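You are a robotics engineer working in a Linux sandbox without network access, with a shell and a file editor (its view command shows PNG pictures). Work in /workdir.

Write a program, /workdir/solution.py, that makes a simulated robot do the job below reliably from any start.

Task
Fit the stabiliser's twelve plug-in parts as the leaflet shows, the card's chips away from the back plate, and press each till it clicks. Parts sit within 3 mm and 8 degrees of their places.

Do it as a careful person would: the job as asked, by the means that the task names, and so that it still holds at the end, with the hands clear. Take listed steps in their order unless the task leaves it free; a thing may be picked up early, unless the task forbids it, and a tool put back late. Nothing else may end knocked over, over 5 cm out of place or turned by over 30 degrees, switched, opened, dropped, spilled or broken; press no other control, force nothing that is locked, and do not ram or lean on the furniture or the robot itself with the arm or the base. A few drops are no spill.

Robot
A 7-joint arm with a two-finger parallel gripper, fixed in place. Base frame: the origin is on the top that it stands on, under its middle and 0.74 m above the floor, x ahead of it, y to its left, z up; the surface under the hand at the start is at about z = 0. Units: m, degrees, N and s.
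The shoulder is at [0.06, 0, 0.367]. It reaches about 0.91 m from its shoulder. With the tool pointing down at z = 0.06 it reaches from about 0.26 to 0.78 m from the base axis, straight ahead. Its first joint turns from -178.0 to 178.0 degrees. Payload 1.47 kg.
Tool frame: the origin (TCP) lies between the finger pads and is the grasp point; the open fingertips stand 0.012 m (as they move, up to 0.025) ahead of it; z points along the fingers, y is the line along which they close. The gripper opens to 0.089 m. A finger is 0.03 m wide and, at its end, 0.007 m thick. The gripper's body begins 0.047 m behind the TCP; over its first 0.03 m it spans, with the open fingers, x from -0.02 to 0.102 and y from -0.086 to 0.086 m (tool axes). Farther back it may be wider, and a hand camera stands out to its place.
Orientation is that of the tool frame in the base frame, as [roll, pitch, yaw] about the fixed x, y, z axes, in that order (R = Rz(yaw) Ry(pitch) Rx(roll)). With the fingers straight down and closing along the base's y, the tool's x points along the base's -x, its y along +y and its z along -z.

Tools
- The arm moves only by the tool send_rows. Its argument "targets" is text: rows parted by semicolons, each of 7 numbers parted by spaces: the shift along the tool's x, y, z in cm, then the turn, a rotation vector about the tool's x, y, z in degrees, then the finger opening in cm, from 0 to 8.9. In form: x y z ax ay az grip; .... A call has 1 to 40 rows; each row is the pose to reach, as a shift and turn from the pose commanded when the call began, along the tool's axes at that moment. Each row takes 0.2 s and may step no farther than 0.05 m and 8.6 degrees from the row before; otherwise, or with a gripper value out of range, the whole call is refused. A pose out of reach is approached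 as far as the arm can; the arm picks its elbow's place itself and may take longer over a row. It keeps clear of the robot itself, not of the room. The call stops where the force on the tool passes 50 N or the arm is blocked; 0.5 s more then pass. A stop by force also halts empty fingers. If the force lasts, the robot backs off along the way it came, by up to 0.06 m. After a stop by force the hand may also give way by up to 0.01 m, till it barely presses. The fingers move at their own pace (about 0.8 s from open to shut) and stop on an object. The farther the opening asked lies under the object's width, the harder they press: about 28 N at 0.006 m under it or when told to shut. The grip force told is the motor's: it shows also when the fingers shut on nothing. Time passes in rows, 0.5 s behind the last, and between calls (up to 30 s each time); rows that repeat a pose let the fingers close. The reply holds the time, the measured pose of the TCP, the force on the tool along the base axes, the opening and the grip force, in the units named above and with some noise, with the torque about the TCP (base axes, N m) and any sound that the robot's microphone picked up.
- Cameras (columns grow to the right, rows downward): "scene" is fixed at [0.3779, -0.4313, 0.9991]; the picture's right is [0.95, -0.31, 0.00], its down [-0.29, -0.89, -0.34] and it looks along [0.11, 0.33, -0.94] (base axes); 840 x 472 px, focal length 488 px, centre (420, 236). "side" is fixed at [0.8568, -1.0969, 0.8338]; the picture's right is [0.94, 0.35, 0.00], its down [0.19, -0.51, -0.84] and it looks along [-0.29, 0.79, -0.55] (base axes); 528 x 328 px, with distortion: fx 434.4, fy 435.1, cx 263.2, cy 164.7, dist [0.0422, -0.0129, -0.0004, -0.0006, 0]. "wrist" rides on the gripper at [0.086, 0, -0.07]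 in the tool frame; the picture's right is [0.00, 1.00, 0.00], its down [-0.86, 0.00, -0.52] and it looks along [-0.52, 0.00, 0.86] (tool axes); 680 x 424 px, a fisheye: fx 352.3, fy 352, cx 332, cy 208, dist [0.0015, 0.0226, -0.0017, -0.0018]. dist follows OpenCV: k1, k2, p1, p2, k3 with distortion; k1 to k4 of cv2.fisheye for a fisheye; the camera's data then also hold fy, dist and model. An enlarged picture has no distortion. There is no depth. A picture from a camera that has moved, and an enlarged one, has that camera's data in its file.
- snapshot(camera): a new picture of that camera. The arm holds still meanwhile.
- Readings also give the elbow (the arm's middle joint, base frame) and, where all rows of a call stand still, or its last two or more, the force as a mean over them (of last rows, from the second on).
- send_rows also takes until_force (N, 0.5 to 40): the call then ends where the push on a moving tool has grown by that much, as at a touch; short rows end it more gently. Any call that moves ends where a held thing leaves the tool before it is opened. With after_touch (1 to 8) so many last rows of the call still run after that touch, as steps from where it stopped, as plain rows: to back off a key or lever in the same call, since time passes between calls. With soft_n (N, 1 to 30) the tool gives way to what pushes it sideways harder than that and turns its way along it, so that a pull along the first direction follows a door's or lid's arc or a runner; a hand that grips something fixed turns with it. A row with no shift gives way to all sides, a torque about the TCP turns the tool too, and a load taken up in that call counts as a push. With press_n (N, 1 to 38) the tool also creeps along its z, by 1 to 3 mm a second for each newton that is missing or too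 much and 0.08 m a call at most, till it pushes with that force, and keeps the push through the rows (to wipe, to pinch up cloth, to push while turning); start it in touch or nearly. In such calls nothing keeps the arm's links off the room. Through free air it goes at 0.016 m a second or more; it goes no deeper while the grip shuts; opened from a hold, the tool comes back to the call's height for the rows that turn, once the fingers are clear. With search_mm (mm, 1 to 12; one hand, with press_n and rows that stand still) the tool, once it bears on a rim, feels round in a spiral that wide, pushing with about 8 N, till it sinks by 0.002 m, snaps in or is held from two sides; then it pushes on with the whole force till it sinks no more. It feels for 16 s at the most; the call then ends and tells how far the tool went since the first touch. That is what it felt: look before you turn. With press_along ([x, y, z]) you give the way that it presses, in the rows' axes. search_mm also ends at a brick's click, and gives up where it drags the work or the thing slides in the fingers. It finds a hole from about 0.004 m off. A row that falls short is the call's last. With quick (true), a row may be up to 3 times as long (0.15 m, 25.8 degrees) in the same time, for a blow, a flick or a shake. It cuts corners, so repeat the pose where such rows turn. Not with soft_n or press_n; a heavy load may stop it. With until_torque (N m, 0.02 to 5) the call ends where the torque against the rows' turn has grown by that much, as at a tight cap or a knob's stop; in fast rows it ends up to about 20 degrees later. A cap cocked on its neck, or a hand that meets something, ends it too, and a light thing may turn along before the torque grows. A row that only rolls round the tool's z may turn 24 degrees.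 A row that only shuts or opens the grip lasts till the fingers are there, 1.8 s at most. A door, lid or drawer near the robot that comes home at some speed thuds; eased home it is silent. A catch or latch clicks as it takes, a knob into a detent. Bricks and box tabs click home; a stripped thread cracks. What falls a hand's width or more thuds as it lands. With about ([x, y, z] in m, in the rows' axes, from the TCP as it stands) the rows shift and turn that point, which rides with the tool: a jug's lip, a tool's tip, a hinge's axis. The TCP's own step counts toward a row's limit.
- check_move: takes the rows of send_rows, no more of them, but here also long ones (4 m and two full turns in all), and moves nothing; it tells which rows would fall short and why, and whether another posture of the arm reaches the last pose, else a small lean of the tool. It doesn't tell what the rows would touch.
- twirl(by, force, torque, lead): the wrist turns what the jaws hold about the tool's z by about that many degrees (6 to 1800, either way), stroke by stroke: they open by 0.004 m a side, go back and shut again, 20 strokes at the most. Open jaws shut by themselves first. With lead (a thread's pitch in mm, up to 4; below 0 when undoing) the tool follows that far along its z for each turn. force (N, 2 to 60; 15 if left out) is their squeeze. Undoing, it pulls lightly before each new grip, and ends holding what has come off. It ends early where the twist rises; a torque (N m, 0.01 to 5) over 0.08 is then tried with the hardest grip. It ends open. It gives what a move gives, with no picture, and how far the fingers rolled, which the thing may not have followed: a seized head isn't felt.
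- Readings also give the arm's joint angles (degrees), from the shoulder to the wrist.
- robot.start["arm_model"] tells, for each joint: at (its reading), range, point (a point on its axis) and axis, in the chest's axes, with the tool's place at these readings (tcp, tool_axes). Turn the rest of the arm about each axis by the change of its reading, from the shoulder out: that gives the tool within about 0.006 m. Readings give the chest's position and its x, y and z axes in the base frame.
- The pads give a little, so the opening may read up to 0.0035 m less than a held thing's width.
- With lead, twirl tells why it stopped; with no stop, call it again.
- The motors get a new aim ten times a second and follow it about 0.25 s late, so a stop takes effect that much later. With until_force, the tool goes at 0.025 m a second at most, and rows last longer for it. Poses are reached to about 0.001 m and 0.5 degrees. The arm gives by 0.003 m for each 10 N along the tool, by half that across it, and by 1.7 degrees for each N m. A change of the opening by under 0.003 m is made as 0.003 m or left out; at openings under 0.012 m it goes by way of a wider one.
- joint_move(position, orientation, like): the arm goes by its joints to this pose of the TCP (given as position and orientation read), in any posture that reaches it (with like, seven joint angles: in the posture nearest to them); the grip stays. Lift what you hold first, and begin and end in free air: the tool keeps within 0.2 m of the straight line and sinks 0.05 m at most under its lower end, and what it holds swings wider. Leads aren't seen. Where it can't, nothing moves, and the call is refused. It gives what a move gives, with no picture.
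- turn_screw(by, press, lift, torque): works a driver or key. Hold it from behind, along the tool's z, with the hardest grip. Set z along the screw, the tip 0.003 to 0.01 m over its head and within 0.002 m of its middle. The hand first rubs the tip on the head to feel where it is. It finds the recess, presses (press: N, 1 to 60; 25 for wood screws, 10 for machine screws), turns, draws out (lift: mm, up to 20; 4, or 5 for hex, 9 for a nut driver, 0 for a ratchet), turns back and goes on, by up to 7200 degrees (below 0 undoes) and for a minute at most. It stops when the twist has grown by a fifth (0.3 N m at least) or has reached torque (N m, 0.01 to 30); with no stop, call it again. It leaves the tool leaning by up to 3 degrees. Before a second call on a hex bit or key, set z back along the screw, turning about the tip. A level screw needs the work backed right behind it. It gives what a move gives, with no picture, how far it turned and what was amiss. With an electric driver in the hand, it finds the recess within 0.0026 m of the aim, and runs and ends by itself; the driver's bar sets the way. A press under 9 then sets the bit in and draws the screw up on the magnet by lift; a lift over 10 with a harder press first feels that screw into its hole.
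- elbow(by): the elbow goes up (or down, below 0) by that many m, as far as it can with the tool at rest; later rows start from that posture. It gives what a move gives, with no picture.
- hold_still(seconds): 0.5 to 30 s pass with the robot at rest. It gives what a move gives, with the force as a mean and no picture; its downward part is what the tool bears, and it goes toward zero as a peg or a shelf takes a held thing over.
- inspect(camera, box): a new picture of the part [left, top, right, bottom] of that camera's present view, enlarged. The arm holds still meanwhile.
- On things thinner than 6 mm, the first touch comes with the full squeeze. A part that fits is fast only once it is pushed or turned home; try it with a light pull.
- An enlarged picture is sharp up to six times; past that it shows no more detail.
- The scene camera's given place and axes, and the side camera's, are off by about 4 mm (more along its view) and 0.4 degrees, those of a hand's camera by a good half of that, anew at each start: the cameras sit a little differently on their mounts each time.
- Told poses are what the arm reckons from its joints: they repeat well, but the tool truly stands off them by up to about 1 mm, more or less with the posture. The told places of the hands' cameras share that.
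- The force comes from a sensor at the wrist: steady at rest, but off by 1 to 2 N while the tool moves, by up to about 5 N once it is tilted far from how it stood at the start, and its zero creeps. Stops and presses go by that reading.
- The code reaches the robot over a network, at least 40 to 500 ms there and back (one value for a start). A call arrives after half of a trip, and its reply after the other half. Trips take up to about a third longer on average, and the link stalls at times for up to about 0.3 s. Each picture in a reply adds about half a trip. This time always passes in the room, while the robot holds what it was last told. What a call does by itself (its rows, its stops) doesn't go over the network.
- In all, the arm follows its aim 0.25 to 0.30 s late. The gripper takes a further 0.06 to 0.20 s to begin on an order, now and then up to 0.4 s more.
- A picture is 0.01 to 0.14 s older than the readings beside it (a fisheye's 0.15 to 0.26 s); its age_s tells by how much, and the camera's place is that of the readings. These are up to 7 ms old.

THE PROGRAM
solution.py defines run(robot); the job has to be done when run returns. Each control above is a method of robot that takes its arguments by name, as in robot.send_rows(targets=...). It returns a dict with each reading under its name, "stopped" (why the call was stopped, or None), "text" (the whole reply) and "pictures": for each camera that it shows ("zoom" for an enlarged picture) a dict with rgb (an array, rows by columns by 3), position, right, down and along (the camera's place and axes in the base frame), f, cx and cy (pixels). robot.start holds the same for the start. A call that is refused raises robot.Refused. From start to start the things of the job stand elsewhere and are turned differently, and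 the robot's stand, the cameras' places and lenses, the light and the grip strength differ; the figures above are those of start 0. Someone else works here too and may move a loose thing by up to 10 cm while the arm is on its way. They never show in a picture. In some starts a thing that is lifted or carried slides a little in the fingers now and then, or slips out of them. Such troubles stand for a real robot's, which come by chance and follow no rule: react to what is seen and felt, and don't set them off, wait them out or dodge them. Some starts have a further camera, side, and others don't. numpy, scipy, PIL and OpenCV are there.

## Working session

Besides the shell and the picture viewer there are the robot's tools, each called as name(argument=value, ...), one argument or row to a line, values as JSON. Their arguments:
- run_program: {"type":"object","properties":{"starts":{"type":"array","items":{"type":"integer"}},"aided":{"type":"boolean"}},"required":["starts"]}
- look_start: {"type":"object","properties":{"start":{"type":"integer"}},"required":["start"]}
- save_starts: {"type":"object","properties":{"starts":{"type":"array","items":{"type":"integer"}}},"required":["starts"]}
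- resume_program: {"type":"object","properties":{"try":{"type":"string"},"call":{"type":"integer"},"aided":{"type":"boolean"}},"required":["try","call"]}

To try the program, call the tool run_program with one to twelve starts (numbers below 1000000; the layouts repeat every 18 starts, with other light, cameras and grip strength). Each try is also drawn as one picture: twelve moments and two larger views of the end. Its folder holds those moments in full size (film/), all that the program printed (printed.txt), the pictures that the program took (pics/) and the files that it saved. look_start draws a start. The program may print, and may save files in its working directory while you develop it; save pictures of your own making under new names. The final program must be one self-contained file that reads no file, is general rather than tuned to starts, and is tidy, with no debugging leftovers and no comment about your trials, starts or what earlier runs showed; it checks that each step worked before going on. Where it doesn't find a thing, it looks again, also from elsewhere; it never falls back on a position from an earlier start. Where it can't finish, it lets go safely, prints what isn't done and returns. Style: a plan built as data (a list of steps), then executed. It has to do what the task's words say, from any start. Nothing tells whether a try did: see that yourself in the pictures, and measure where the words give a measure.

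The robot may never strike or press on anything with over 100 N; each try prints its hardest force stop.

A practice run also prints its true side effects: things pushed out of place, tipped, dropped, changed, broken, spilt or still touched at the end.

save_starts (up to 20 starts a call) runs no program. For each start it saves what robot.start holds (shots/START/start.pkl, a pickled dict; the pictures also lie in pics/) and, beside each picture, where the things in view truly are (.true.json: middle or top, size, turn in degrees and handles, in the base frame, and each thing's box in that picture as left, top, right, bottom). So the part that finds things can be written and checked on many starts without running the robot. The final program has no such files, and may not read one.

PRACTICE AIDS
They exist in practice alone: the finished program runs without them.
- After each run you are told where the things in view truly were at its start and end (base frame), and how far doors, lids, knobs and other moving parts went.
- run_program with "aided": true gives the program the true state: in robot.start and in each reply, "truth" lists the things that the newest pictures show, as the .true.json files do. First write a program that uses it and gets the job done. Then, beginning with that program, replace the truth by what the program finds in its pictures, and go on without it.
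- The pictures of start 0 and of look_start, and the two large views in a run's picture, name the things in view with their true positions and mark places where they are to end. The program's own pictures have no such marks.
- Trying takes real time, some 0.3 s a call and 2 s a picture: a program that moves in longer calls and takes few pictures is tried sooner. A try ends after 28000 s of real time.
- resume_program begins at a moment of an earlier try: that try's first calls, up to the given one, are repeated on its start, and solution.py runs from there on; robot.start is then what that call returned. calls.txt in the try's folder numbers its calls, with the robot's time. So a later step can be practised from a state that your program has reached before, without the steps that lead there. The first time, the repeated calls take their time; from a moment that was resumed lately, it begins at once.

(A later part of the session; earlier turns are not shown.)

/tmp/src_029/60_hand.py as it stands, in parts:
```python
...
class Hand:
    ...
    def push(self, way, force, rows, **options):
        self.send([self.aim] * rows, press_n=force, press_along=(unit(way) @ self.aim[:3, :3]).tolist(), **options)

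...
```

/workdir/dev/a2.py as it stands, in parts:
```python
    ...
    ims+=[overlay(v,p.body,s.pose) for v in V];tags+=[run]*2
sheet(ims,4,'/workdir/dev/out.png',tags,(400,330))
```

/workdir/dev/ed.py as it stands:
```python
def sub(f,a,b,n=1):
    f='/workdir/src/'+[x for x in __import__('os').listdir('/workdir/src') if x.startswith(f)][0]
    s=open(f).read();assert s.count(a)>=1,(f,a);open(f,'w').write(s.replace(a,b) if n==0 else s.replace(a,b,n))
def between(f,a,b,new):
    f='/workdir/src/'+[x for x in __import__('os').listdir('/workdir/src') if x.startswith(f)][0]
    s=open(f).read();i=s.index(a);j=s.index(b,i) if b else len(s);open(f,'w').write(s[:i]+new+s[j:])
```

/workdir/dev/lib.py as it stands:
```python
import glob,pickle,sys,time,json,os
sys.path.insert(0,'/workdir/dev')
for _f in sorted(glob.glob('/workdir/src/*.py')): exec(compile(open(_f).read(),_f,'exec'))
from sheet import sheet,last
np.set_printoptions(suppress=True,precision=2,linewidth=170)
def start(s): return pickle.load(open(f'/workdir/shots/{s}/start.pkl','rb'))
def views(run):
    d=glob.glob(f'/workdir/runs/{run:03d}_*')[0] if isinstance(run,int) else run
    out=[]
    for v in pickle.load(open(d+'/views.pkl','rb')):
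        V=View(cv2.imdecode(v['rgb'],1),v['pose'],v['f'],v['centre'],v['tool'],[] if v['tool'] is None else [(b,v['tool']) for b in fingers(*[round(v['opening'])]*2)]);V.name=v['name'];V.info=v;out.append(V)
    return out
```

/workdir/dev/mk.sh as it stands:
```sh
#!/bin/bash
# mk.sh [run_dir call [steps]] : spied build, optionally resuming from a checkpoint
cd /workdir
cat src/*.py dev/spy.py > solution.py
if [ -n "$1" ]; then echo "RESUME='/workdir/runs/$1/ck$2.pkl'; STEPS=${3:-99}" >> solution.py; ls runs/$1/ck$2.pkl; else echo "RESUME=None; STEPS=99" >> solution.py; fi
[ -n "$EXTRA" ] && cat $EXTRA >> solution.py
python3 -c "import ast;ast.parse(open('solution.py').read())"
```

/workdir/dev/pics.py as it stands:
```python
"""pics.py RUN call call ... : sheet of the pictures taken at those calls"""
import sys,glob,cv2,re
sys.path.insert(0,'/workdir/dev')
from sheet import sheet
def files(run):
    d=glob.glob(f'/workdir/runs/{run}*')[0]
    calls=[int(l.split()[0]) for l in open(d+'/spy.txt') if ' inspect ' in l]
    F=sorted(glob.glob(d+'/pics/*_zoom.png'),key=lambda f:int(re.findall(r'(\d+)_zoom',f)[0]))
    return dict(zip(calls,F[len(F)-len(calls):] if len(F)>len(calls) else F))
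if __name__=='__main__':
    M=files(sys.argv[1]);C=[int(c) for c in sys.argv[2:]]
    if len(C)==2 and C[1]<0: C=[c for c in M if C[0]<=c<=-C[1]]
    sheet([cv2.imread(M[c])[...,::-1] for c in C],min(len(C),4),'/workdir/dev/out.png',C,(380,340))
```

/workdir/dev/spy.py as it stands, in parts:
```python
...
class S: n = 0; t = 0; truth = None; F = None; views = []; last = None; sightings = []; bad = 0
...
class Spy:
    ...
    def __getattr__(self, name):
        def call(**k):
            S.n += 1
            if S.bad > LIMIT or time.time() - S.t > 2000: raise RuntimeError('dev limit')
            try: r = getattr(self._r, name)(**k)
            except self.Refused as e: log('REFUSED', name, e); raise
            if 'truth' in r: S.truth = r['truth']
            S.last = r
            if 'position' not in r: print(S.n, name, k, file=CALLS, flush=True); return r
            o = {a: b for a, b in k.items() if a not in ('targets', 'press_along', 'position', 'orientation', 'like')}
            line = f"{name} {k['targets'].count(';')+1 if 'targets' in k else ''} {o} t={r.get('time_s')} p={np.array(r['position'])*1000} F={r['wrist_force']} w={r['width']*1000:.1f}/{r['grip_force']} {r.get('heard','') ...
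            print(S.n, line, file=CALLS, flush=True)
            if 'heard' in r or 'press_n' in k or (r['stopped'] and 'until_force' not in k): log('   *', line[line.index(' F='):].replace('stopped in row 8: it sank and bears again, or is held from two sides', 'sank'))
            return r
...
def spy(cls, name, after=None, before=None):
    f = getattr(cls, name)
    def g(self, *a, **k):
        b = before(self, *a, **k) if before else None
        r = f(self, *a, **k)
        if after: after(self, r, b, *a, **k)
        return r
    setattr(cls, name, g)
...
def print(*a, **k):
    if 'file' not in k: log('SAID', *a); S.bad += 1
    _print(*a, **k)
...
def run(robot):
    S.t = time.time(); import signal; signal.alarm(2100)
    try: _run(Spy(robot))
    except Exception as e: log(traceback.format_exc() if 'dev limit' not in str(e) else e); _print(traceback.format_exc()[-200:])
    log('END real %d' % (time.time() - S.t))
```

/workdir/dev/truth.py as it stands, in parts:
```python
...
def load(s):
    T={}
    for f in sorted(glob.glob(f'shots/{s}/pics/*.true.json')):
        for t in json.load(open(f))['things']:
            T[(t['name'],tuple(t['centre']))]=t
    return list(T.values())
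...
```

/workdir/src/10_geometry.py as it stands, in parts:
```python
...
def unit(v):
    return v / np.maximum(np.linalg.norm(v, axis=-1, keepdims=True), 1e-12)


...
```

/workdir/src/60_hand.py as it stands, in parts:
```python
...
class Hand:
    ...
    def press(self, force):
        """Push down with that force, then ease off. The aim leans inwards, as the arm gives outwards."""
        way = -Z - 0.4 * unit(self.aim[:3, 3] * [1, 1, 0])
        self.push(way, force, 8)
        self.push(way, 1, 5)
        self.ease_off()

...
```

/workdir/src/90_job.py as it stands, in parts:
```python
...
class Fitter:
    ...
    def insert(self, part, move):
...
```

```bash
cd /workdir/dev && cat > /tmp/e1.py <<'E'
import sys; sys.path.insert(0,'/workdir/dev')
from ed import *
sub('60','''        """Push down with that force, then ease off. The aim leans inwards, as the arm gives outwards."""
        way = -Z - 0.4 * unit(self.aim[:3, 3] * [1, 1, 0])
        self.push(way, force, 8)
        self.push(way, 1, 5)
''','''        """Push down until a click, with that force at most, then ease off."""
        way = -Z - 0.4 * unit(self.aim[:3, 3] * [1, 1, 0])      # inwards, as the arm gives outwards
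        clicks = self.clicks
        for share, rows in ((0.55, 6), (1, 8)):
            if self.clicks == clicks:
                self.push(way, share * force, rows)
        self.push(way, 1, 5)
''')
E
python3 /tmp/e1.py; cd ..; sed -n 1,30p runs/034_start48/log.txt | cut -c1-220; sed -n 47,75p runs/034_start48/spy.txt | cut -c1-200; dev/mk.sh
```

```text
  41  survey; missing []
  41 BLUE RELAY real 59
  48  study True ['0.97/1.11/0.93', '0.95/1.10/0.75'] at [-188.6 -111.1   21.8] up [-10   0   0] 
  48  move upright cost 7.7 w 28 16 16 lean -25 65 tip [ 1.8 -0.  23.3]
  50  swing False [  90.  -52. -116.  171. -103.   24.  168.] -> [  90.  -52. -116.  171. -103.   24.  168.]
  52  glance 0.96 [-0.4  0.5 -0.5]
  59  picked 28.2 28N
  62  flip astray [  87.  -65. -122.  169. -110.   35.  166.] -> [-50.  67.   9. 143. -59. -69. -33.] [  66.  -97. -132.  132. -171.    1.   45.]
  64 REFUSED joint_move it found no way there; nothing moved
  65  swing False [  66.  -97. -132.  132. -171.    1.   45.] -> [  63. -100. -135.  133. -157.    2.   27.]
  67  release; at [ 124.7 -294.2  -26.2] [ 0.8 -0.4  0.6]
  69 BLUE RELAY real 89
  71  flip astray [  62.  -97. -133.  137. -154.    4.   27.] -> [  2.  13.  -0. 144.  -7.  22.  68.] [ 50.  19. -43. 143.  25.  24.  45.]
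  77  study True ['0.97/1.17/0.85', '0.97/1.15/0.83'] at [  40.  -290.6   18.7] up [ 0  0 10] 
  77  move seat cost 0.2 w 21 16 16 lean 0 0 tip [ 0.  -0.  12.5]
  80  glance 0.97 [-0.  -0.6 -0.4]
  85  picked 20.8 28N
  93  in hand [-0.1  0.1 -0.1] 
  94  socket [-0.5  0.1 -0.   0.  -0.   0. ]
  97    *  F=[-0.4, -0.5, 0.7] w=20.8/28.2 snap sank [0.0, 0.0003, -0.0055]
  97  release; off seat [-0.5  0.4 -0.1] [-0.4 -0.5  0.7]
 101  seated True 0.94 [-0.3  0.  -0.7 -0.1 -0.3 -0.1] 
 101 ORANGE RELAY real 121
 107  study True ['0.97/1.13/0.46', '0.96/1.12/0.46'] at [-268.7    8.3   22.1] up [-10   0   0] 
 107  move upright cost 6.6 w 28 16 16 lean -25 65 tip [ 0.9 -0.  22.1]
 110  glance 0.91 [-0.  -0.4 -0.5]
 115  picked 28.2 28N
 119  release; at [  78.1 -293.6  -26.2] [ 0.7 -0.2  0.5]
 121 ORANGE RELAY real 138
 127  study True ['0.97/1.17/0.78', '0.93/1.12/0.61'] at [  40.5 -291.    18.7] up [ 0  0 10] 
47 hold_still  {'seconds': 0.5} t=85.2 p=[265.8 189.7 169.1] F=[0.3, -0.2, 0.1] w=89.0/0.1   
48 inspect {'camera': 'wrist', 'box': [284, 94, 385, 177]}
49 send_rows 18 {} t=92.6 p=[253.  199.1 197.7] F=[0.2, -0.2, 0.3] w=44.2/0.1   
50 send_rows 15 {} t=98.2 p=[250.5 146.   90.8] F=[0.2, -0.6, -0.1] w=44.2/0.1   
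51 hold_still  {'seconds': 0.5} t=99.5 p=[250.4 146.1  90.9] F=[0.3, -0.6, -0.3] w=44.2/0.1   
52 inspect {'camera': 'wrist', 'box': [252, 125, 406, 254]}
53 send_rows 2 {} t=101.0 p=[250.4 146.1  75.5] F=[0.1, -0.5, 0.2] w=44.2/0.0   
54 send_rows 7 {'until_force': 5} t=103.1 p=[249.6 146.9  47.3] F=[0.2, -0.4, 0.0] w=44.2/0.1   
55 send_rows 2 {} t=104.2 p=[251.3 146.6  47.7] F=[0.3, -0.7, 0.1] w=44.2/0.0   
56 send_rows 2 {} t=105.3 p=[249.2 146.9  47.6] F=[0.5, -0.4, -0.2] w=44.2/0.0   
57 send_rows 4 {'until_force': 3} t=106.9 p=[250.6 146.   45.4] F=[0.4, -0.3, 0.2] w=44.2/0.0   
58 send_rows 2 {} t=108.4 p=[250.5 146.1  45.5] F=[0.4, -0.1, 0.3] w=28.2/27.8   
59 send_rows 5 {} t=110.1 p=[250.4 145.8  70.5] F=[0.1, -0.1, -0.4] w=28.2/28.0   
60 send_rows 9 {} t=112.7 p=[250.8 146.4 270.7] F=[0.6, -0.2, -0.6] w=28.2/27.8   
61 send_rows 40 {} t=121.6 p=[ 462.8 -217.9  114.5] F=[0.4, -0.2, -0.4] w=28.2/28.1   
62 send_rows 13 {} t=125.0 p=[458.4 -30.6  54.7] F=[0.1, -0.5, -0.2] w=28.2/28.2   
63 send_rows 2 {} t=126.1 p=[458.3 -29.9  94.3] F=[0.8, -0.3, -0.5] w=28.2/27.9   
65 send_rows 3 {} t=127.6 p=[458.3 -29.8  54.6] F=[0.3, -0.5, -0.6] w=28.2/28.0   
66 hold_still  {'seconds': 0.5} t=128.8 p=[458.2 -29.8  54.9] F=[0.3, -0.9, -0.4] w=28.2/28.3   
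67 send_rows 33 {'until_force': 2.5} t=133.2 p=[458.6 -30.1  34.5] F=[0.8, -0.4, 0.6] w=28.2/28.1  stopped in row 18: the force on the tool changed by as much as was asked 
68 send_rows 2 {} t=134.7 p=[458.6 -30.1  34.4] F=[0.7, -0.6, 0.0] w=44.2/0.1   
69 send_rows 5 {} t=136.4 p=[458.3 -29.5  79.3] F=[0.4, -0.4, -0.1] w=44.2/0.1   
70 send_rows 2 {} t=137.7 p=[458.2 -29.5 117.3] F=[0.3, -0.5, 0.1] w=44.2/0.1   
71 send_rows 25 {} t=143.5 p=[465.3  10.5 111.3] F=[0.1, -0.6, 0.0] w=88.3/0.0   
72 joint_move  {} t=145.4 p=[465.4  10.6 112.2] F=[0.0, -0.1, -0.1] w=88.3/0.1   
73 hold_still  {'seconds': 0.5} t=146.6 p=[465.4  10.4 112.1] F=[0.3, -0.1, -0.2] w=88.3/0.0   
74 inspect {'camera': 'wrist', 'box': [261, 70, 396, 199]}
75 send_rows 11 {} t=150.3 p=[482.6 -17.9 117.9] F=[0.4, -0.2, -0.1] w=88.3/0.0   
76 hold_still  {'seconds': 0.5} t=151.4 p=[482.6 -17.9 117.9] F=[0.4, -0.5, -0.5] w=88.3/0.1   
```

run_program(
  starts=[50,53,62,60],
  aided=false,
)

```text
start 50: the program ran to its end; ended at 1098 s after 636 calls; force stops 0; side effects: none; picture: runs/035_start50/film.png
truly, at the start (base frame, m): blue relay middle [0.166, 0.372, 0.022], turned 144.0 degrees; orange relay middle [0.196, 0.304, 0.022], turned 26.0 degrees; black relay middle [0.27, 0.28, 0.022], turned 56.0 degrees; cartridge fuse middle [0.255, 0.24, 0.023], turned 0.0 degrees; cartridge fuse middle [0.185, 0.24, 0.023], turned 0.0 degrees; fuse cover middle [0.268, 0.136, 0.023], turned -111.0 degrees; control card middle [0.63, 0.326, 0.034], turned 0.0 degrees; green link block middle [0.622, 0.393, 0.018], turned 12.0 degrees; grey link block middle [0.555, 0.124, 0.018], turned 14.0 degrees; pilot lamp middle [0.709, 0.378, 0.019], turned -95.0 degrees;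 heat sink middle [0.613, 0.156, 0.016], turned 75.0 degrees; trimmer cap middle [0.692, 0.31, 0.019], turned -18.0 degrees; stabiliser leaflet middle [0.44, 0.53, 0.133], turned 0.0 degrees
truly, at the end (base frame, m): blue relay middle [0.355, 0.276, 0.045], turned 0.0 degrees; orange relay middle [0.402, 0.276, 0.045], turned 1.0 degrees; black relay middle [0.449, 0.276, 0.045], turned 180.0 degrees; cartridge fuse middle [0.368, 0.225, 0.036], turned 0.0 degrees; cartridge fuse middle [0.368, 0.199, 0.037], turned 180.0 degrees; fuse cover middle [0.368, 0.212, 0.035], turned -90.0 degrees; control card middle [0.512, 0.279, 0.046], turned -1.0 degrees; green link block middle [0.435, 0.2, 0.035], turned 0.0 degrees; grey link block middle [0.482, 0.2, 0.035], turned 0.0 degrees; pilot lamp middle [0.432, 0.235, 0.036], turned 118.0 degrees; heat sink middle [0.482, 0.24, 0.036], turned 180.0 degrees; trimmer cap middle [0.53, 0.21, 0.041], turned 157.0 degrees
All twelve parts are fitted.

start 53: the program ran to its end; ended at 1214 s after 683 calls; force stops 0; side effects: none; picture: runs/035_start53/film.png
truly, at the start (base frame, m): blue relay middle [0.121, 0.415, 0.022], turned 168.0 degrees; orange relay middle [0.118, 0.351, 0.022], turned 48.0 degrees; black relay middle [0.206, 0.404, 0.022], turned 146.0 degrees; cartridge fuse middle [0.205, 0.29, 0.023], turned 0.0 degrees; cartridge fuse middle [0.135, 0.29, 0.023], turned 0.0 degrees; fuse cover middle [0.219, 0.188, 0.023], turned -24.0 degrees; control card middle [0.58, 0.376, 0.034], turned 0.0 degrees; green link block middle [0.491, 0.453, 0.018], turned 69.0 degrees; grey link block middle [0.584, 0.237, 0.018], turned 133.0 degrees; pilot lamp middle [0.66, 0.277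, 0.019], turned -56.0 degrees; heat sink middle [0.551, 0.171, 0.016], turned -164.0 degrees; trimmer cap middle [0.664, 0.407, 0.019], turned -26.0 degrees; stabiliser chassis middle [0.39, 0.322, 0.036], turned 0.0 degrees; stabiliser leaflet middle [0.39, 0.58, 0.133], turned 0.0 degrees; stabiliser job board middle [0.39, 0.31, 0.011], turned 0.0 degrees
truly, at the end (base frame, m): blue relay middle [0.305, 0.326, 0.045], turned 1.0 degrees; orange relay middle [0.352, 0.326, 0.045], turned 0.0 degrees; black relay middle [0.399, 0.326, 0.045], turned 0.0 degrees; cartridge fuse middle [0.318, 0.275, 0.036], turned 0.0 degrees; cartridge fuse middle [0.318, 0.249, 0.036], turned 0.0 degrees; fuse cover middle [0.318, 0.262, 0.035], turned 90.0 degrees; control card middle [0.462, 0.329, 0.046], turned 0.0 degrees; green link block middle [0.385, 0.25, 0.035], turned 0.0 degrees; grey link block middle [0.432, 0.25, 0.035], turned 180.0 degrees; pilot lamp middle [0.382, 0.285, 0.036], turned 176.0 degrees; heat sink middle [0.432, 0.29, 0.036], turned 0.0 degrees; trimmer cap middle [0.48, 0.26, 0.041], turned -14.0 degrees
pilot lamp: the fingers did not close on it
All twelve parts are fitted.

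start 62: the program ran to its end; ended at 1077 s after 633 calls; force stops 0; side effects: none; picture: runs/035_start62/film.png
truly, at the start (base frame, m): blue relay middle [0.342, 0.13, 0.022], turned 142.0 degrees; orange relay middle [0.211, 0.315, 0.03], turned 0.0 degrees; black relay middle [0.339, 0.292, 0.022], turned 145.0 degrees; cartridge fuse middle [0.305, 0.24, 0.023], turned 0.0 degrees; cartridge fuse middle [0.235, 0.24, 0.023], turned 0.0 degrees; fuse cover middle [0.274, 0.16, 0.023], turned -46.0 degrees; control card middle [0.68, 0.326, 0.034], turned 0.0 degrees; green link block middle [0.703, 0.4, 0.018], turned -12.0 degrees; grey link block middle [0.592, 0.135, 0.018], turned 123.0 degrees; pilot lamp middle [0.658, 0.091, 0.013], turned -96.0 degrees; heat sink middle [0.484, 0.143, 0.016], turned 118.0 degrees; trimmer cap middle [0.74, 0.334, 0.019], turned 68.0 degrees; stabiliser chassis middle [0.49, 0.272, 0.036], turned 0.0 degrees; stabiliser job board middle [0.49, 0.26, 0.011], turned 0.0 degrees; stabiliser leaflet middle [0.487, 0.527, 0.133], turned 0.0 degrees
truly, at the end (base frame, m): blue relay middle [0.405, 0.275, 0.045], turned 180.0 degrees; orange relay middle [0.452, 0.275, 0.045], turned 180.0 degrees; black relay middle [0.499, 0.276, 0.045], turned 180.0 degrees; cartridge fuse middle [0.418, 0.225, 0.036], turned 0.0 degrees; cartridge fuse middle [0.418, 0.199, 0.037], turned 0.0 degrees; fuse cover middle [0.418, 0.212, 0.035], turned 0.0 degrees; control card middle [0.562, 0.279, 0.046], turned 0.0 degrees; green link block middle [0.485, 0.2, 0.035], turned 180.0 degrees; grey link block middle [0.532, 0.2, 0.035], turned -180.0 degrees; pilot lamp middle [0.482, 0.235, 0.036],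 turned -96.0 degrees; heat sink middle [0.532, 0.24, 0.036], turned 180.0 degrees; trimmer cap middle [0.58, 0.21, 0.041], turned 21.0 degrees
trimmer cap: it no longer lies where it was seen
All twelve parts are fitted.

start 60: the program ran to its end; ended at 1347 s after 770 calls; force stops 0; side effects: none; picture: runs/035_start60/film.png
truly, at the start (base frame, m): blue relay middle [0.503, -0.146, 0.022], turned -151.0 degrees; orange relay middle [0.742, -0.111, 0.022], turned 88.0 degrees; black relay middle [0.72, -0.273, 0.022], turned 84.0 degrees; cartridge fuse middle [0.695, -0.24, 0.023], turned -180.0 degrees; cartridge fuse middle [0.765, -0.24, 0.023], turned -180.0 degrees; fuse cover middle [0.663, -0.112, 0.023], turned -50.0 degrees; control card middle [0.32, -0.326, 0.034], turned -180.0 degrees; green link block middle [0.668, -0.273, 0.018], turned -134.0 degrees; grey link block middle [0.233, -0.368, 0.018], turned -107.0 degrees; pilot lamp middle [0.448, -0.146, 0.019], turned -96.0 degrees; heat sink middle [0.285, -0.384, 0.016], turned -156.0 degrees; trimmer cap middle [0.37, -0.111, 0.019], turned -16.0 degrees; stabiliser chassis middle [0.51, -0.272, 0.036], turned -180.0 degrees; stabiliser job board middle [0.51, -0.26, 0.011], turned -180.0 degrees
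truly, at the end (base frame, m): blue relay middle [0.595, -0.276, 0.045], turned 180.0 degrees; orange relay middle [0.548, -0.276, 0.045], turned 180.0 degrees; black relay middle [0.501, -0.276, 0.045], turned -180.0 degrees; cartridge fuse middle [0.582, -0.225, 0.036], turned 0.0 degrees; cartridge fuse middle [0.582, -0.199, 0.036], turned -180.0 degrees; fuse cover middle [0.582, -0.212, 0.035], turned 90.0 degrees; control card middle [0.438, -0.279, 0.046], turned 180.0 degrees; green link block middle [0.515, -0.2, 0.035], turned 0.0 degrees; grey link block middle [0.468, -0.2, 0.035], turned 180.0 degrees; pilot lamp middle [0.518, -0.235, 0.036], turned 164.0 degrees; heat sink middle [0.468, -0.24, 0.036], turned 0.0 degrees; trimmer cap middle [0.42, -0.21, 0.041], turned -140.0 degrees
black relay: it no longer lies where it was seen
green link block: it slipped out of the fingers
grey link block: it slipped out of the fingers
grey link block: the arm fell short of its aim
All twelve parts are fitted.
```

```bash
cd /workdir && dev/show.sh 035; grep -h "swing\|astray\|glide short" runs/03[45]*/log.txt | cut -c1-190; cat dev/replay.py | head -50; ls runs/034_start48 | head -30
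```

```text
== 035_start50
 survey
44 blue relay: UP6.3 (64 flip astray) F SE0.2 snap
105 orange relay: UP6.4 F F SE0.2 snap
165 black relay: UP11.0 F SE0.2 snap
220 rear fuse: SE5.3 snap p
248 front fuse: SE8.2 snap p
281 fuse cover: SE1.7 snap p
313 control card: SE1.3 snap p
343 green link block: UP8.3 SE0.2 snap
401 grey link block: UP8.5 SE0.1 snap p
455 trimmer cap: SE1.3 snap p
491 heat sink: UP11.6 SE0.8 snap
545 pilot lamp: LY14.6 UP8.3 SE1.0 snap p <636 All twelve parts are fitted.>
636 end: 551
== 035_start53
 F F survey
46 blue relay: LY11.4 UP6.3 F F SE0.2 snap
120 orange relay: UP6.3 (138 flip astray) F SE0.2 snap
177 black relay: UP9.0 SE0.2 snap
229 rear fuse: SE5.1 snap p
256 front fuse: SE5.4 snap
283 fuse cover: SE2.1 snap p
315 control card: SE1.3 snap p
347 green link block: LY14.7 UP8.4 SE0.2 snap p
431 grey link block: UP9.3 SE0.1 snap p
483 trimmer cap: SE1.9 snap p
513 heat sink: UP11.6 SE1.0 snap p
566 pilot lamp: LY13.0 <580 the fingers did not close on it> (589 study no) survey LY13.1 UP8.0 F F SE1.0 snap p <683 All twelve parts are fitted.>
683 end: 613
== 035_start60
 F F survey
44 blue relay: UP8.9 SE0.2 snap
101 orange relay: UP6.9 SE0.2 (147 in hand [ 0.2 -0.2  4.2]) snap
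157 black relay: LY11.7 <166 it no longer lies where it was seen> (174 study no) survey LY12.1 UP6.4 F F SE0.2 snap
256 rear fuse: SE4.9 snap p
287 front fuse: UP10.3 SE4.5 snap p
340 fuse cover: SE0.4 snap p
374 control card: SE1.3 snap p
405 green link block: LY15.5 UP8.5 [0.0/22.9  stopped in row 15: the held thing left the tool] <447 it slipped out of the fingers> survey UP7.3 F F SE0.2 snap p
516 grey link block: UP8.9 (523 flip astray) (523 swing no) [0.0/19.6  stopped in row 5: the held thing left the tool] <530 it slipped out of the fingers> (533 flip astray) survey UP9.0 F (560 glide short) (560 swing no) <560 the arm fell short of its aim> F SE0.1 snap p
600 trimmer cap: SE1.7 snap
632 heat sink: UP12.6 F F SE0.8 snap p
688 pilot lamp: LY18.4 UP8.2 F F SE1.0 snap p <770 All twelve parts are fitted.>
770 end: 711
== 035_start62
 F F survey
42 blue relay: UP11.1 (51 swing no) F SE0.2 p p p p snap p p
106 orange relay: SE0.4 p p p snap p p
142 black relay: UP10.5 SE0.2 snap p
199 rear fuse: SE5.2 snap p
230 front fuse: SE5.5 snap p
260 fuse cover: SE1.5 p snap p
293 control card: SE1.3 snap p
322 green link block: UP9.2 SE0.2 snap p
377 grey link block: UP10.1 SE0.1 snap
427 trimmer cap: SE2.8 <439 it no longer lies where it was seen> (448 study no) survey UP7.5 SE1.3 snap
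513 heat sink: LY15.1 UP6.2 F F SE0.8 snap p
588 pilot lamp: SE1.3 snap p <633 All twelve parts are fitted.>
633 end: 581
 121  flip astray [   1.   16.   12.  154. -131.   30.  -18.] -> [-80.  55.   0. 140. -59. -61. -16.] [-122.   65.   36.  147.  -45.  -33.  -53.]
 491  flip astray [ -27.   64.   19.   50.  -32.   58. -126.] -> [ -48.   69.   36.   74.   72.    8. -122.] [-59.  78.  51.  81.  23.  -2. -89.]
 117  flip astray [ 40.  32.   0. 123. -28.  56. -21.] -> [-80.  56.   0. 141. -59. -62. -18.] [-130.   70.   42.  151.  -32.  -29.  -71.]
  50  swing False [  90.  -52. -116.  171. -103.   24.  168.] -> [  90.  -52. -116.  171. -103.   24.  168.]
  62  flip astray [  87.  -65. -122.  169. -110.   35.  166.] -> [-50.  67.   9. 143. -59. -69. -33.] [  66.  -97. -132.  132. -171.    1.   45.]
  65  swing False [  66.  -97. -132.  132. -171.    1.   45.] -> [  63. -100. -135.  133. -157.    2.   27.]
  71  flip astray [  62.  -97. -133.  137. -154.    4.   27.] -> [  2.  13.  -0. 144.  -7.  22.  68.] [ 50.  19. -43. 143.  25.  24.  45.]
  64  flip astray [ 69.  29.  -8. 127.  39.  50.  24.] -> [-35.  60.   4. 139. -52. -67. -20.] [-81.  75.  39. 147. -37. -38. -65.]
 138  flip astray [ 96.  22.  -1. 141. -51.  38. -28.] -> [-32.  61.   5. 141. -52. -68. -23.] [-74.  74.  37. 148. -39. -40. -64.]
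 523  flip astray [-47.  21. -21. 129.  18.  47.   9.] -> [-107.   55.    0.  135.  -84.  -61.  -12.] [-175.   83.   48.  147.  -70.    5.  -57.]
 523  swing False [-175.   83.   48.  147.  -70.    5.  -57.] -> [-175.   83.   48.  147.  -70.    5.  -57.]
 533  flip astray [-176.   77.   54.  152.  -52.    5.  -67.] -> [ 38. -18.  -0. 147.  -0.  51.   5.] [-82.  32. 124. 145. -32.  59.  31.]
 560  glide short True [-106.   59.   -1.  130.  -87.  -61.  -11.] -> [ 2. 48.  0. 94.  0. 68.  0.] [  -6.   88.  -43.   27. -138.  -90.  168.]
 560  swing False [  -6.   88.  -43.   27. -138.  -90.  168.] -> [  -6.   88.  -43.   27. -138.  -90.  168.]
  51  swing False [ 44.  11.  -5. 153. 129.  -3.  63.] -> [ 44.  11.  -5. 153. 129.  -3.  63.]
from lib import *
from pics import files
import re
class Run:
    def __init__(s,run):
        s.d=glob.glob(f'/workdir/runs/{run}*')[0];s.M=files(run)
        s.cks=sorted(int(re.findall(r'ck(\d+)',f)[0]) for f in glob.glob(s.d+'/ck*.pkl'))
        s.lines={int(l.split()[0]):l for l in open(s.d+'/spy.txt')}
    def ck(s,call):
        c=[k for k in s.cks if k<call];return pickle.load(open(f'{s.d}/ck{c[-1] if c else s.cks[0]}.pkl','rb'))
    def bench(s,call):
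        c=s.ck(call);b=Bench(leaflet_parts())
        for p,(T,f) in zip(b.parts,c['parts']): p.pose,p.fitted=T,f
        b.set_chassis(c['chassis']);return b
    def arm(s):
        a=object.__new__(Arm);a.__dict__.update(s.ck(0)['arm']);return a
    def view(s,call):
        c=s.ck(call);f=s.M[call];j=json.load(open(f[:-3]+'json'));cam='wrist' if 'wrist' in s.lines[call] else 'scene'
        told=camera_pose(j);v=View(balanced(cv2.imread(f)[...,::-1],c['gains'][cam]),told@c['err'][cam],j['f'],np.array([j['cx'],j['cy']]))
        if cam=='wrist':
            k=call
            while ' w=' not in s.lines.get(k,' w=89/'): k-=1
            w=round(float(re.findall(r' w=([-\d.]+)/',s.lines.get(k,' w=89/'))[0]))
            v.tool=told@inv(c["told"]);k2=call
            while " p=[" not in s.lines[k2]: k2-=1
            v.tool[:3,3]=[float(x) for x in re.findall(r" p=\[([^\]]*)\]",s.lines[k2])[0].split()];v.pose=v.tool@c["told"]@c["err"]["wrist"];v.robot=[(b,v.tool) for b in fingers(w,w)]
        return v
def overlay(v,body,T,things=()):
    im=np.clip(v.rgb,0,255).astype('u1').copy();e=visible_edges(v,body,T,things,.5)
    for p,k in zip(e.pixels,e.kinds): cv2.circle(im,tuple(map(int,p)),1,((255,0,255),(0,255,255),(255,255,0))[k],-1)
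    return im
def part_of(b,name): return [p for p in b.parts if p.name==name][0]
calls.txt
ck101.pkl
ck121.pkl
ck153.pkl
ck175.pkl
ck204.pkl
ck237.pkl
ck275.pkl
ck303.pkl
ck333.pkl
ck361.pkl
ck393.pkl
ck41.pkl
ck420.pkl
ck450.pkl
ck482.pkl
ck509.pkl
ck538.pkl
ck561.pkl
ck69.pkl
film
film.png
log.txt
pics
printed.txt
solution.py
spy.txt
```

```bash
cd /workdir && grep -h "REFUSED" runs/*/log.txt | cut -c6-120 | sort | uniq -c | sort -rn | head; for d in runs/02[5-9]* runs/03*; do echo -n "$(basename $d):$(grep -c joint_move $d/spy.txt 2>/dev/null)/$(grep -c REFUSED $d/log.txt 2>/dev/null) "; done; echo; sed -n 440,449p runs/035_start60/spy.txt | cut -c1-180;  sed -n 518,562p runs/035_start60/spy.txt | cut -c1-130; grep -A12 "516 GREY" runs/035_start60/log.txt | cut -c1-200; python3 - <<'E'
import pickle
s=pickle.load(open('/workdir/shots/0/start.pkl','rb'));print(s['arm_model'])
E
```

```text
     18 REFUSED joint_move it found no way there; nothing moved
      1 ED it found no way there; nothing moved [ -0.89   0.17   0.42 153.35   0.16   0.98  -0.07 235.06  -0.42   0.    -0.
      1 ED it found no way there; nothing moved [  0.81  -0.5    0.3  116.79  -0.47  -0.87  -0.17 261.03   0.34   0.    -0.
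025_start33:/0 026_start22:23/1 026_start25:0/0 026_start42:0/0 026_start52:31/4 027_start22:/0 028_start20:14/0 028_start21:22/0 028_start25:14/0 028_start42:20/0 029_start23:21/0 029_start28:22/0 029_start43:16/0 029_start44:10/0 030_start44:1/0 031_start44:2/0 032_start44:2/0 033_start43:30/0 034_start37:22/0 034_start47:20/0 034_start48:16/1 034_start49:17/0 035_start50:25/0 035_start53:19/0 035_start60:24/0 035_start62:21/0 
440 inspect {'camera': 'wrist', 'box': [288, 282, 375, 365]}
441 send_rows 2 {} t=777.6 p=[521.4   1.6  58. ] F=[-0.4, -0.3, -0.1] w=37.9/0.1   
442 send_rows 7 {'until_force': 5} t=779.7 p=[522.1   0.5  30.3] F=[-0.3, -0.3, 0.0] w=37.9/0.0   
443 send_rows 2 {} t=780.7 p=[522.    0.6  30.2] F=[-0.5, -0.3, 0.0] w=37.9/0.1   
444 send_rows 4 {'until_force': 3} t=782.2 p=[520.6   0.7  27.9] F=[-0.5, -0.2, -0.2] w=37.9/0.0   
445 send_rows 2 {} t=783.6 p=[520.5   0.7  28. ] F=[-0.5, -0.1, -0.2] w=22.3/28.5   
446 send_rows 5 {} t=785.3 p=[520.5   0.7  52.2] F=[-0.3, 0.0, -0.3] w=22.3/27.4   
447 send_rows 19 {} t=788.8 p=[511.8  15.8  49.7] F=[-0.4, -0.2, -0.3] w=0.0/22.9  stopped in row 15: the held thing left the tool 
448 send_rows 2 {} t=790.3 p=[512.   16.1  49.8] F=[-0.4, -0.1, -0.3] w=6.0/0.0   
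449 send_rows 7 {} t=792.3 p=[539.1  -9.9  96.6] F=[-0.6, -0.1, -0.2] w=6.0/0.0   
518 hold_still  {'seconds': 0.5} t=897.7 p=[ 201.3 -368.1  111.7] F=[-0.4, 0.1, -0.5] w=88.3/0.0   
519 inspect {'camera': 'wrist', 'box': [274, 78, 389, 189]}
520 send_rows 16 {} t=902.1 p=[ 232.5 -367.3  116.8] F=[-0.4, -0.1, -0.4] w=88.3/0.0   
521 hold_still  {'seconds': 0.5} t=903.2 p=[ 232.7 -366.9  116.5] F=[-0.4, 0.0, -0.5] w=88.3/0.0   
522 inspect {'camera': 'wrist', 'box': [273, 86, 388, 182]}
523 send_rows 21 {} t=910.3 p=[ 212.4 -361.7   83.6] F=[-0.2, 0.5, -0.8] w=33.6/0.1   
524 hold_still  {'seconds': 0.5} t=911.4 p=[ 212.2 -361.9   83.2] F=[-0.1, 0.6, -0.6] w=33.6/0.0   
525 inspect {'camera': 'wrist', 'box': [283, 264, 376, 355]}
526 send_rows 2 {} t=912.7 p=[ 212.8 -361.4   67.8] F=[0.1, 0.5, -0.4] w=33.6/0.0   
527 send_rows 8 {'until_force': 5} t=915.0 p=[ 212.5 -362.    39.7] F=[-0.2, 0.5, -0.5] w=33.6/0.0   
528 send_rows 4 {'until_force': 3} t=916.4 p=[ 212.7 -361.9   37.7] F=[-0.2, 0.6, -0.6] w=33.6/0.1   
529 send_rows 2 {} t=917.9 p=[ 212.7 -362.    37.7] F=[-0.2, 0.3, -0.4] w=17.3/27.6   
530 send_rows 5 {} t=919.5 p=[ 212.5 -362.2   62. ] F=[-0.2, 0.4, -0.7] w=0.0/19.6  stopped in row 5: the held thing left the tool
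531 send_rows 2 {} t=920.8 p=[ 212.5 -362.2   62. ] F=[-0.2, 0.5, -0.6] w=6.0/0.0   
532 send_rows 5 {} t=922.4 p=[ 212.3 -362.5  110.7] F=[-0.3, 0.4, -0.5] w=6.0/0.1   
533 send_rows 28 {} t=928.7 p=[335.9 217.2 260.2] F=[-0.4, 0.2, -0.5] w=88.8/0.0   
534 joint_move  {} t=932.3 p=[336.3 216.5 260.1] F=[-0.4, 0.1, -0.2] w=88.8/0.1   
535 hold_still  {'seconds': 0.5} t=933.4 p=[336.4 216.3 259.9] F=[-0.4, 0.1, -0.3] w=88.8/0.0   
536 inspect {'camera': 'scene', 'box': [140, 230, 352, 441]}
537 inspect {'camera': 'scene', 'box': [131, 110, 332, 299]}
538 inspect {'camera': 'scene', 'box': [290, 204, 508, 410]}
539 inspect {'camera': 'scene', 'box': [274, 87, 480, 272]}
540 inspect {'camera': 'scene', 'box': [437, 179, 661, 380]}
541 inspect {'camera': 'scene', 'box': [413, 64, 624, 245]}
542 send_rows 19 {} t=942.4 p=[ 410.7 -176.6  166.5] F=[-0.7, 0.2, -0.5] w=88.8/0.0   
543 send_rows 11 {} t=945.3 p=[ 259.2 -349.7  111.2] F=[-0.5, 0.2, -0.3] w=88.8/0.1   
544 joint_move  {} t=947.0 p=[ 259.5 -349.7  111.1] F=[-0.4, 0.6, -0.4] w=88.8/0.1   
545 hold_still  {'seconds': 0.5} t=948.1 p=[ 259.1 -349.2  110.9] F=[-0.5, 0.2, -0.5] w=88.8/0.1   
546 inspect {'camera': 'wrist', 'box': [280, 89, 380, 184]}
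547 send_rows 16 {} t=952.6 p=[ 229.9 -363.9  115.8] F=[-0.5, 0.1, -0.4] w=88.8/0.1   
548 hold_still  {'seconds': 0.5} t=953.7 p=[ 229.8 -363.9  115.8] F=[-0.5, 0.2, -0.4] w=88.8/0.0   
549 inspect {'camera': 'wrist', 'box': [279, 96, 379, 178]}
550 send_rows 22 {} t=960.3 p=[ 209.  -359.1   83.1] F=[-0.3, 0.7, -0.5] w=32.9/0.1   
551 joint_move  {} t=961.7 p=[ 208.5 -360.1   82.1] F=[-0.3, 0.5, -0.9] w=32.9/0.0   
552 hold_still  {'seconds': 0.5} t=962.8 p=[ 208.9 -359.7   82. ] F=[-0.2, 0.5, -0.8] w=32.9/0.0   
553 inspect {'camera': 'wrist', 'box': [283, 264, 378, 356]}
554 send_rows 2 {} t=964.0 p=[ 208.7 -360.1   67.3] F=[-0.1, 0.6, -0.6] w=32.9/0.1   
555 send_rows 7 {'until_force': 5} t=966.1 p=[ 208.9 -359.9   39.6] F=[0.0, 0.4, -0.4] w=32.9/0.0   
556 send_rows 4 {'until_force': 3} t=967.5 p=[ 210.1 -359.5   37.5] F=[-0.3, 0.7, -0.5] w=32.9/0.0   
557 send_rows 2 {} t=969.0 p=[ 210.  -359.5   37.5] F=[-0.3, 0.7, -0.5] w=17.3/27.9   
558 send_rows 5 {} t=970.6 p=[ 209.6 -359.9   62.4] F=[-0.1, 0.7, -1.0] w=17.3/27.7   
559 send_rows 2 {} t=971.7 p=[ 209.9 -359.4   96.6] F=[-0.1, 0.5, -0.8] w=17.3/27.8   
560 send_rows 40 {} t=979.5 p=[ 544.4 -114.8   80.7] F=[-0.6, 0.5, -0.3] w=17.3/28.0   
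561 send_rows 5 {} t=981.2 p=[ 544.4 -114.9  105.9] F=[-0.6, 0.2, -0.5] w=17.3/27.4   
562 send_rows 40 {} t=990.0 p=[598.  -55.6  82.6] F=[-0.9, -0.1, -0.5] w=17.3/27.7   
 516 GREY LINK BLOCK real 484
 522  study True ['0.93/1.05/0.91', '0.92/1.05/0.69'] at [276.8  96.6  17.5] up [ 0 10  0] 
 522  move upright cost 8.9 w 17 16 16 lean 60 -30 tip [-0.  -7.4 11.9]
 523  flip astray [-47.  21. -21. 129.  18.  47.   9.] -> [-107.   55.    0.  135.  -84.  -61.  -12.] [-175.   83.   48.  147.  -70.    5.  -57.]
 523  swing False [-175.   83.   48.  147.  -70.    5.  -57.] -> [-175.   83.   48.  147.  -70.    5.  -57.]
 525  glance 0.86 [ 0.8  0.2 -0. ]
 530    *  F=[-0.2, 0.4, -0.7] w=0.0/19.6  stopped in row 5: the held thing left the tool 
 530 SAID grey link block: it slipped out of the fingers
 532 GREY LINK BLOCK real 498
 533  flip astray [-176.   77.   54.  152.  -52.    5.  -67.] -> [ 38. -18.  -0. 147.  -0.  51.   5.] [-82.  32. 124. 145. -32.  59.  31.]
 541  survey; missing []
 549  study True ['0.83/0.96/0.86', '0.90/1.03/0.69'] at [279.8  93.3  17.5] up [ 0 10  0] 
 549  move upright cost 9.0 w 17 16 16 lean 60 -30 tip [-0.  -7.4 11.9]
{'at': [57.54, -21.58, -27.42, 137.23, -11.02, 62.5, -143.11], 'range': [[-175.0, 175.0], [-116.0, 118.0], [-175.0, 175.0], [-3.0, 181.0], [-175.0, 175.0], [-95.0, 178.0], [-175.0, 175.0]], 'point': [[0.06, 0.0, 0.0], [0.06, 0.0, 0.0], [0.0022, -0.0909, 0.2725], [0.0458, -0.0673, 0.2896], [0.3258, 0.1244, 0.1993], [0.3258, 0.1244, 0.1993], [0.3867, 0.1701, 0.1023]], 'axis': [[0.0, 0.0, 1.0], [-0.8437, 0.5368, 0.0], [-0.1974, -0.3103, 0.9299], [-0.5191, 0.8378, 0.1694], [0.7096, 0.5329, -0.461], [-0.6006, 0.7996, -0.0003], [0.0009, 0.0003, -1.0]], 'slides': [False, False, False, False, False, False, False], 'tcp': [0.3868, 0.1701,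 -0.0475], 'tool_axes': [[-1.0, -0.0004, -0.0009], [-0.0004, 1.0, 0.0003], [0.0009, 0.0003, -1.0]]}
```

View /workdir/runs/035_start60/film.png

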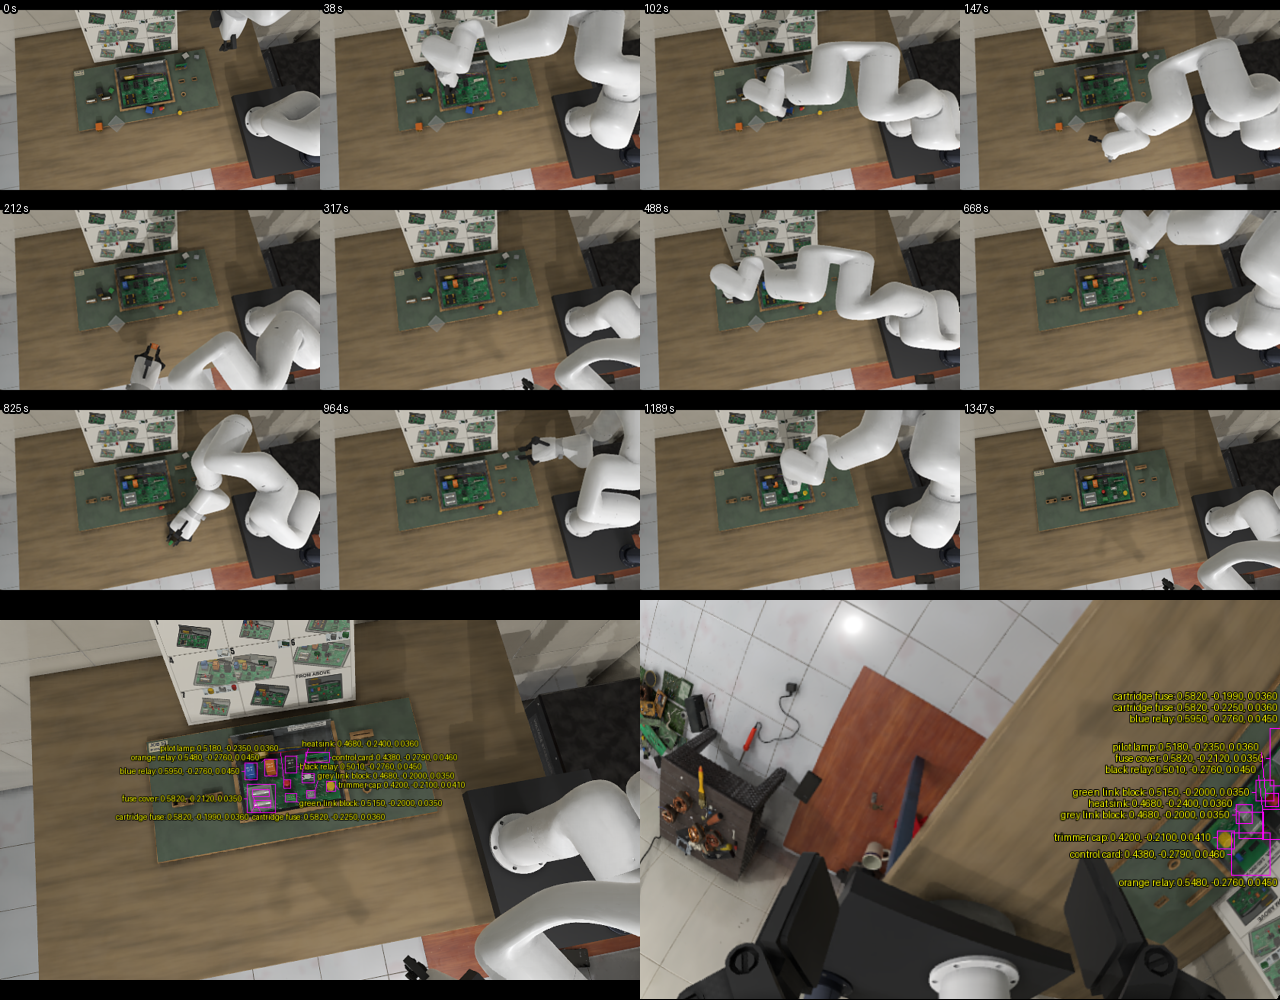

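```bash
cd /workdir && python3 - <<'E'
s=open('dev/spy.py').read()
s=s.replace("""{r.get('the tool went since the first touch','')}"
            print(S.n, line, file=CALLS, flush=True)""","""{r.get('the tool went since the first touch','')}"
            print(S.n, line, 'q=%s' % np.round(r['joint angles']).astype(int), file=CALLS, flush=True)""")
s=s.replace("> 2000","> 3000").replace("alarm(2100)","alarm(3100)")
open('dev/spy.py','w').write(s)
E
dev/mk.sh
```

```text
(no output)
```

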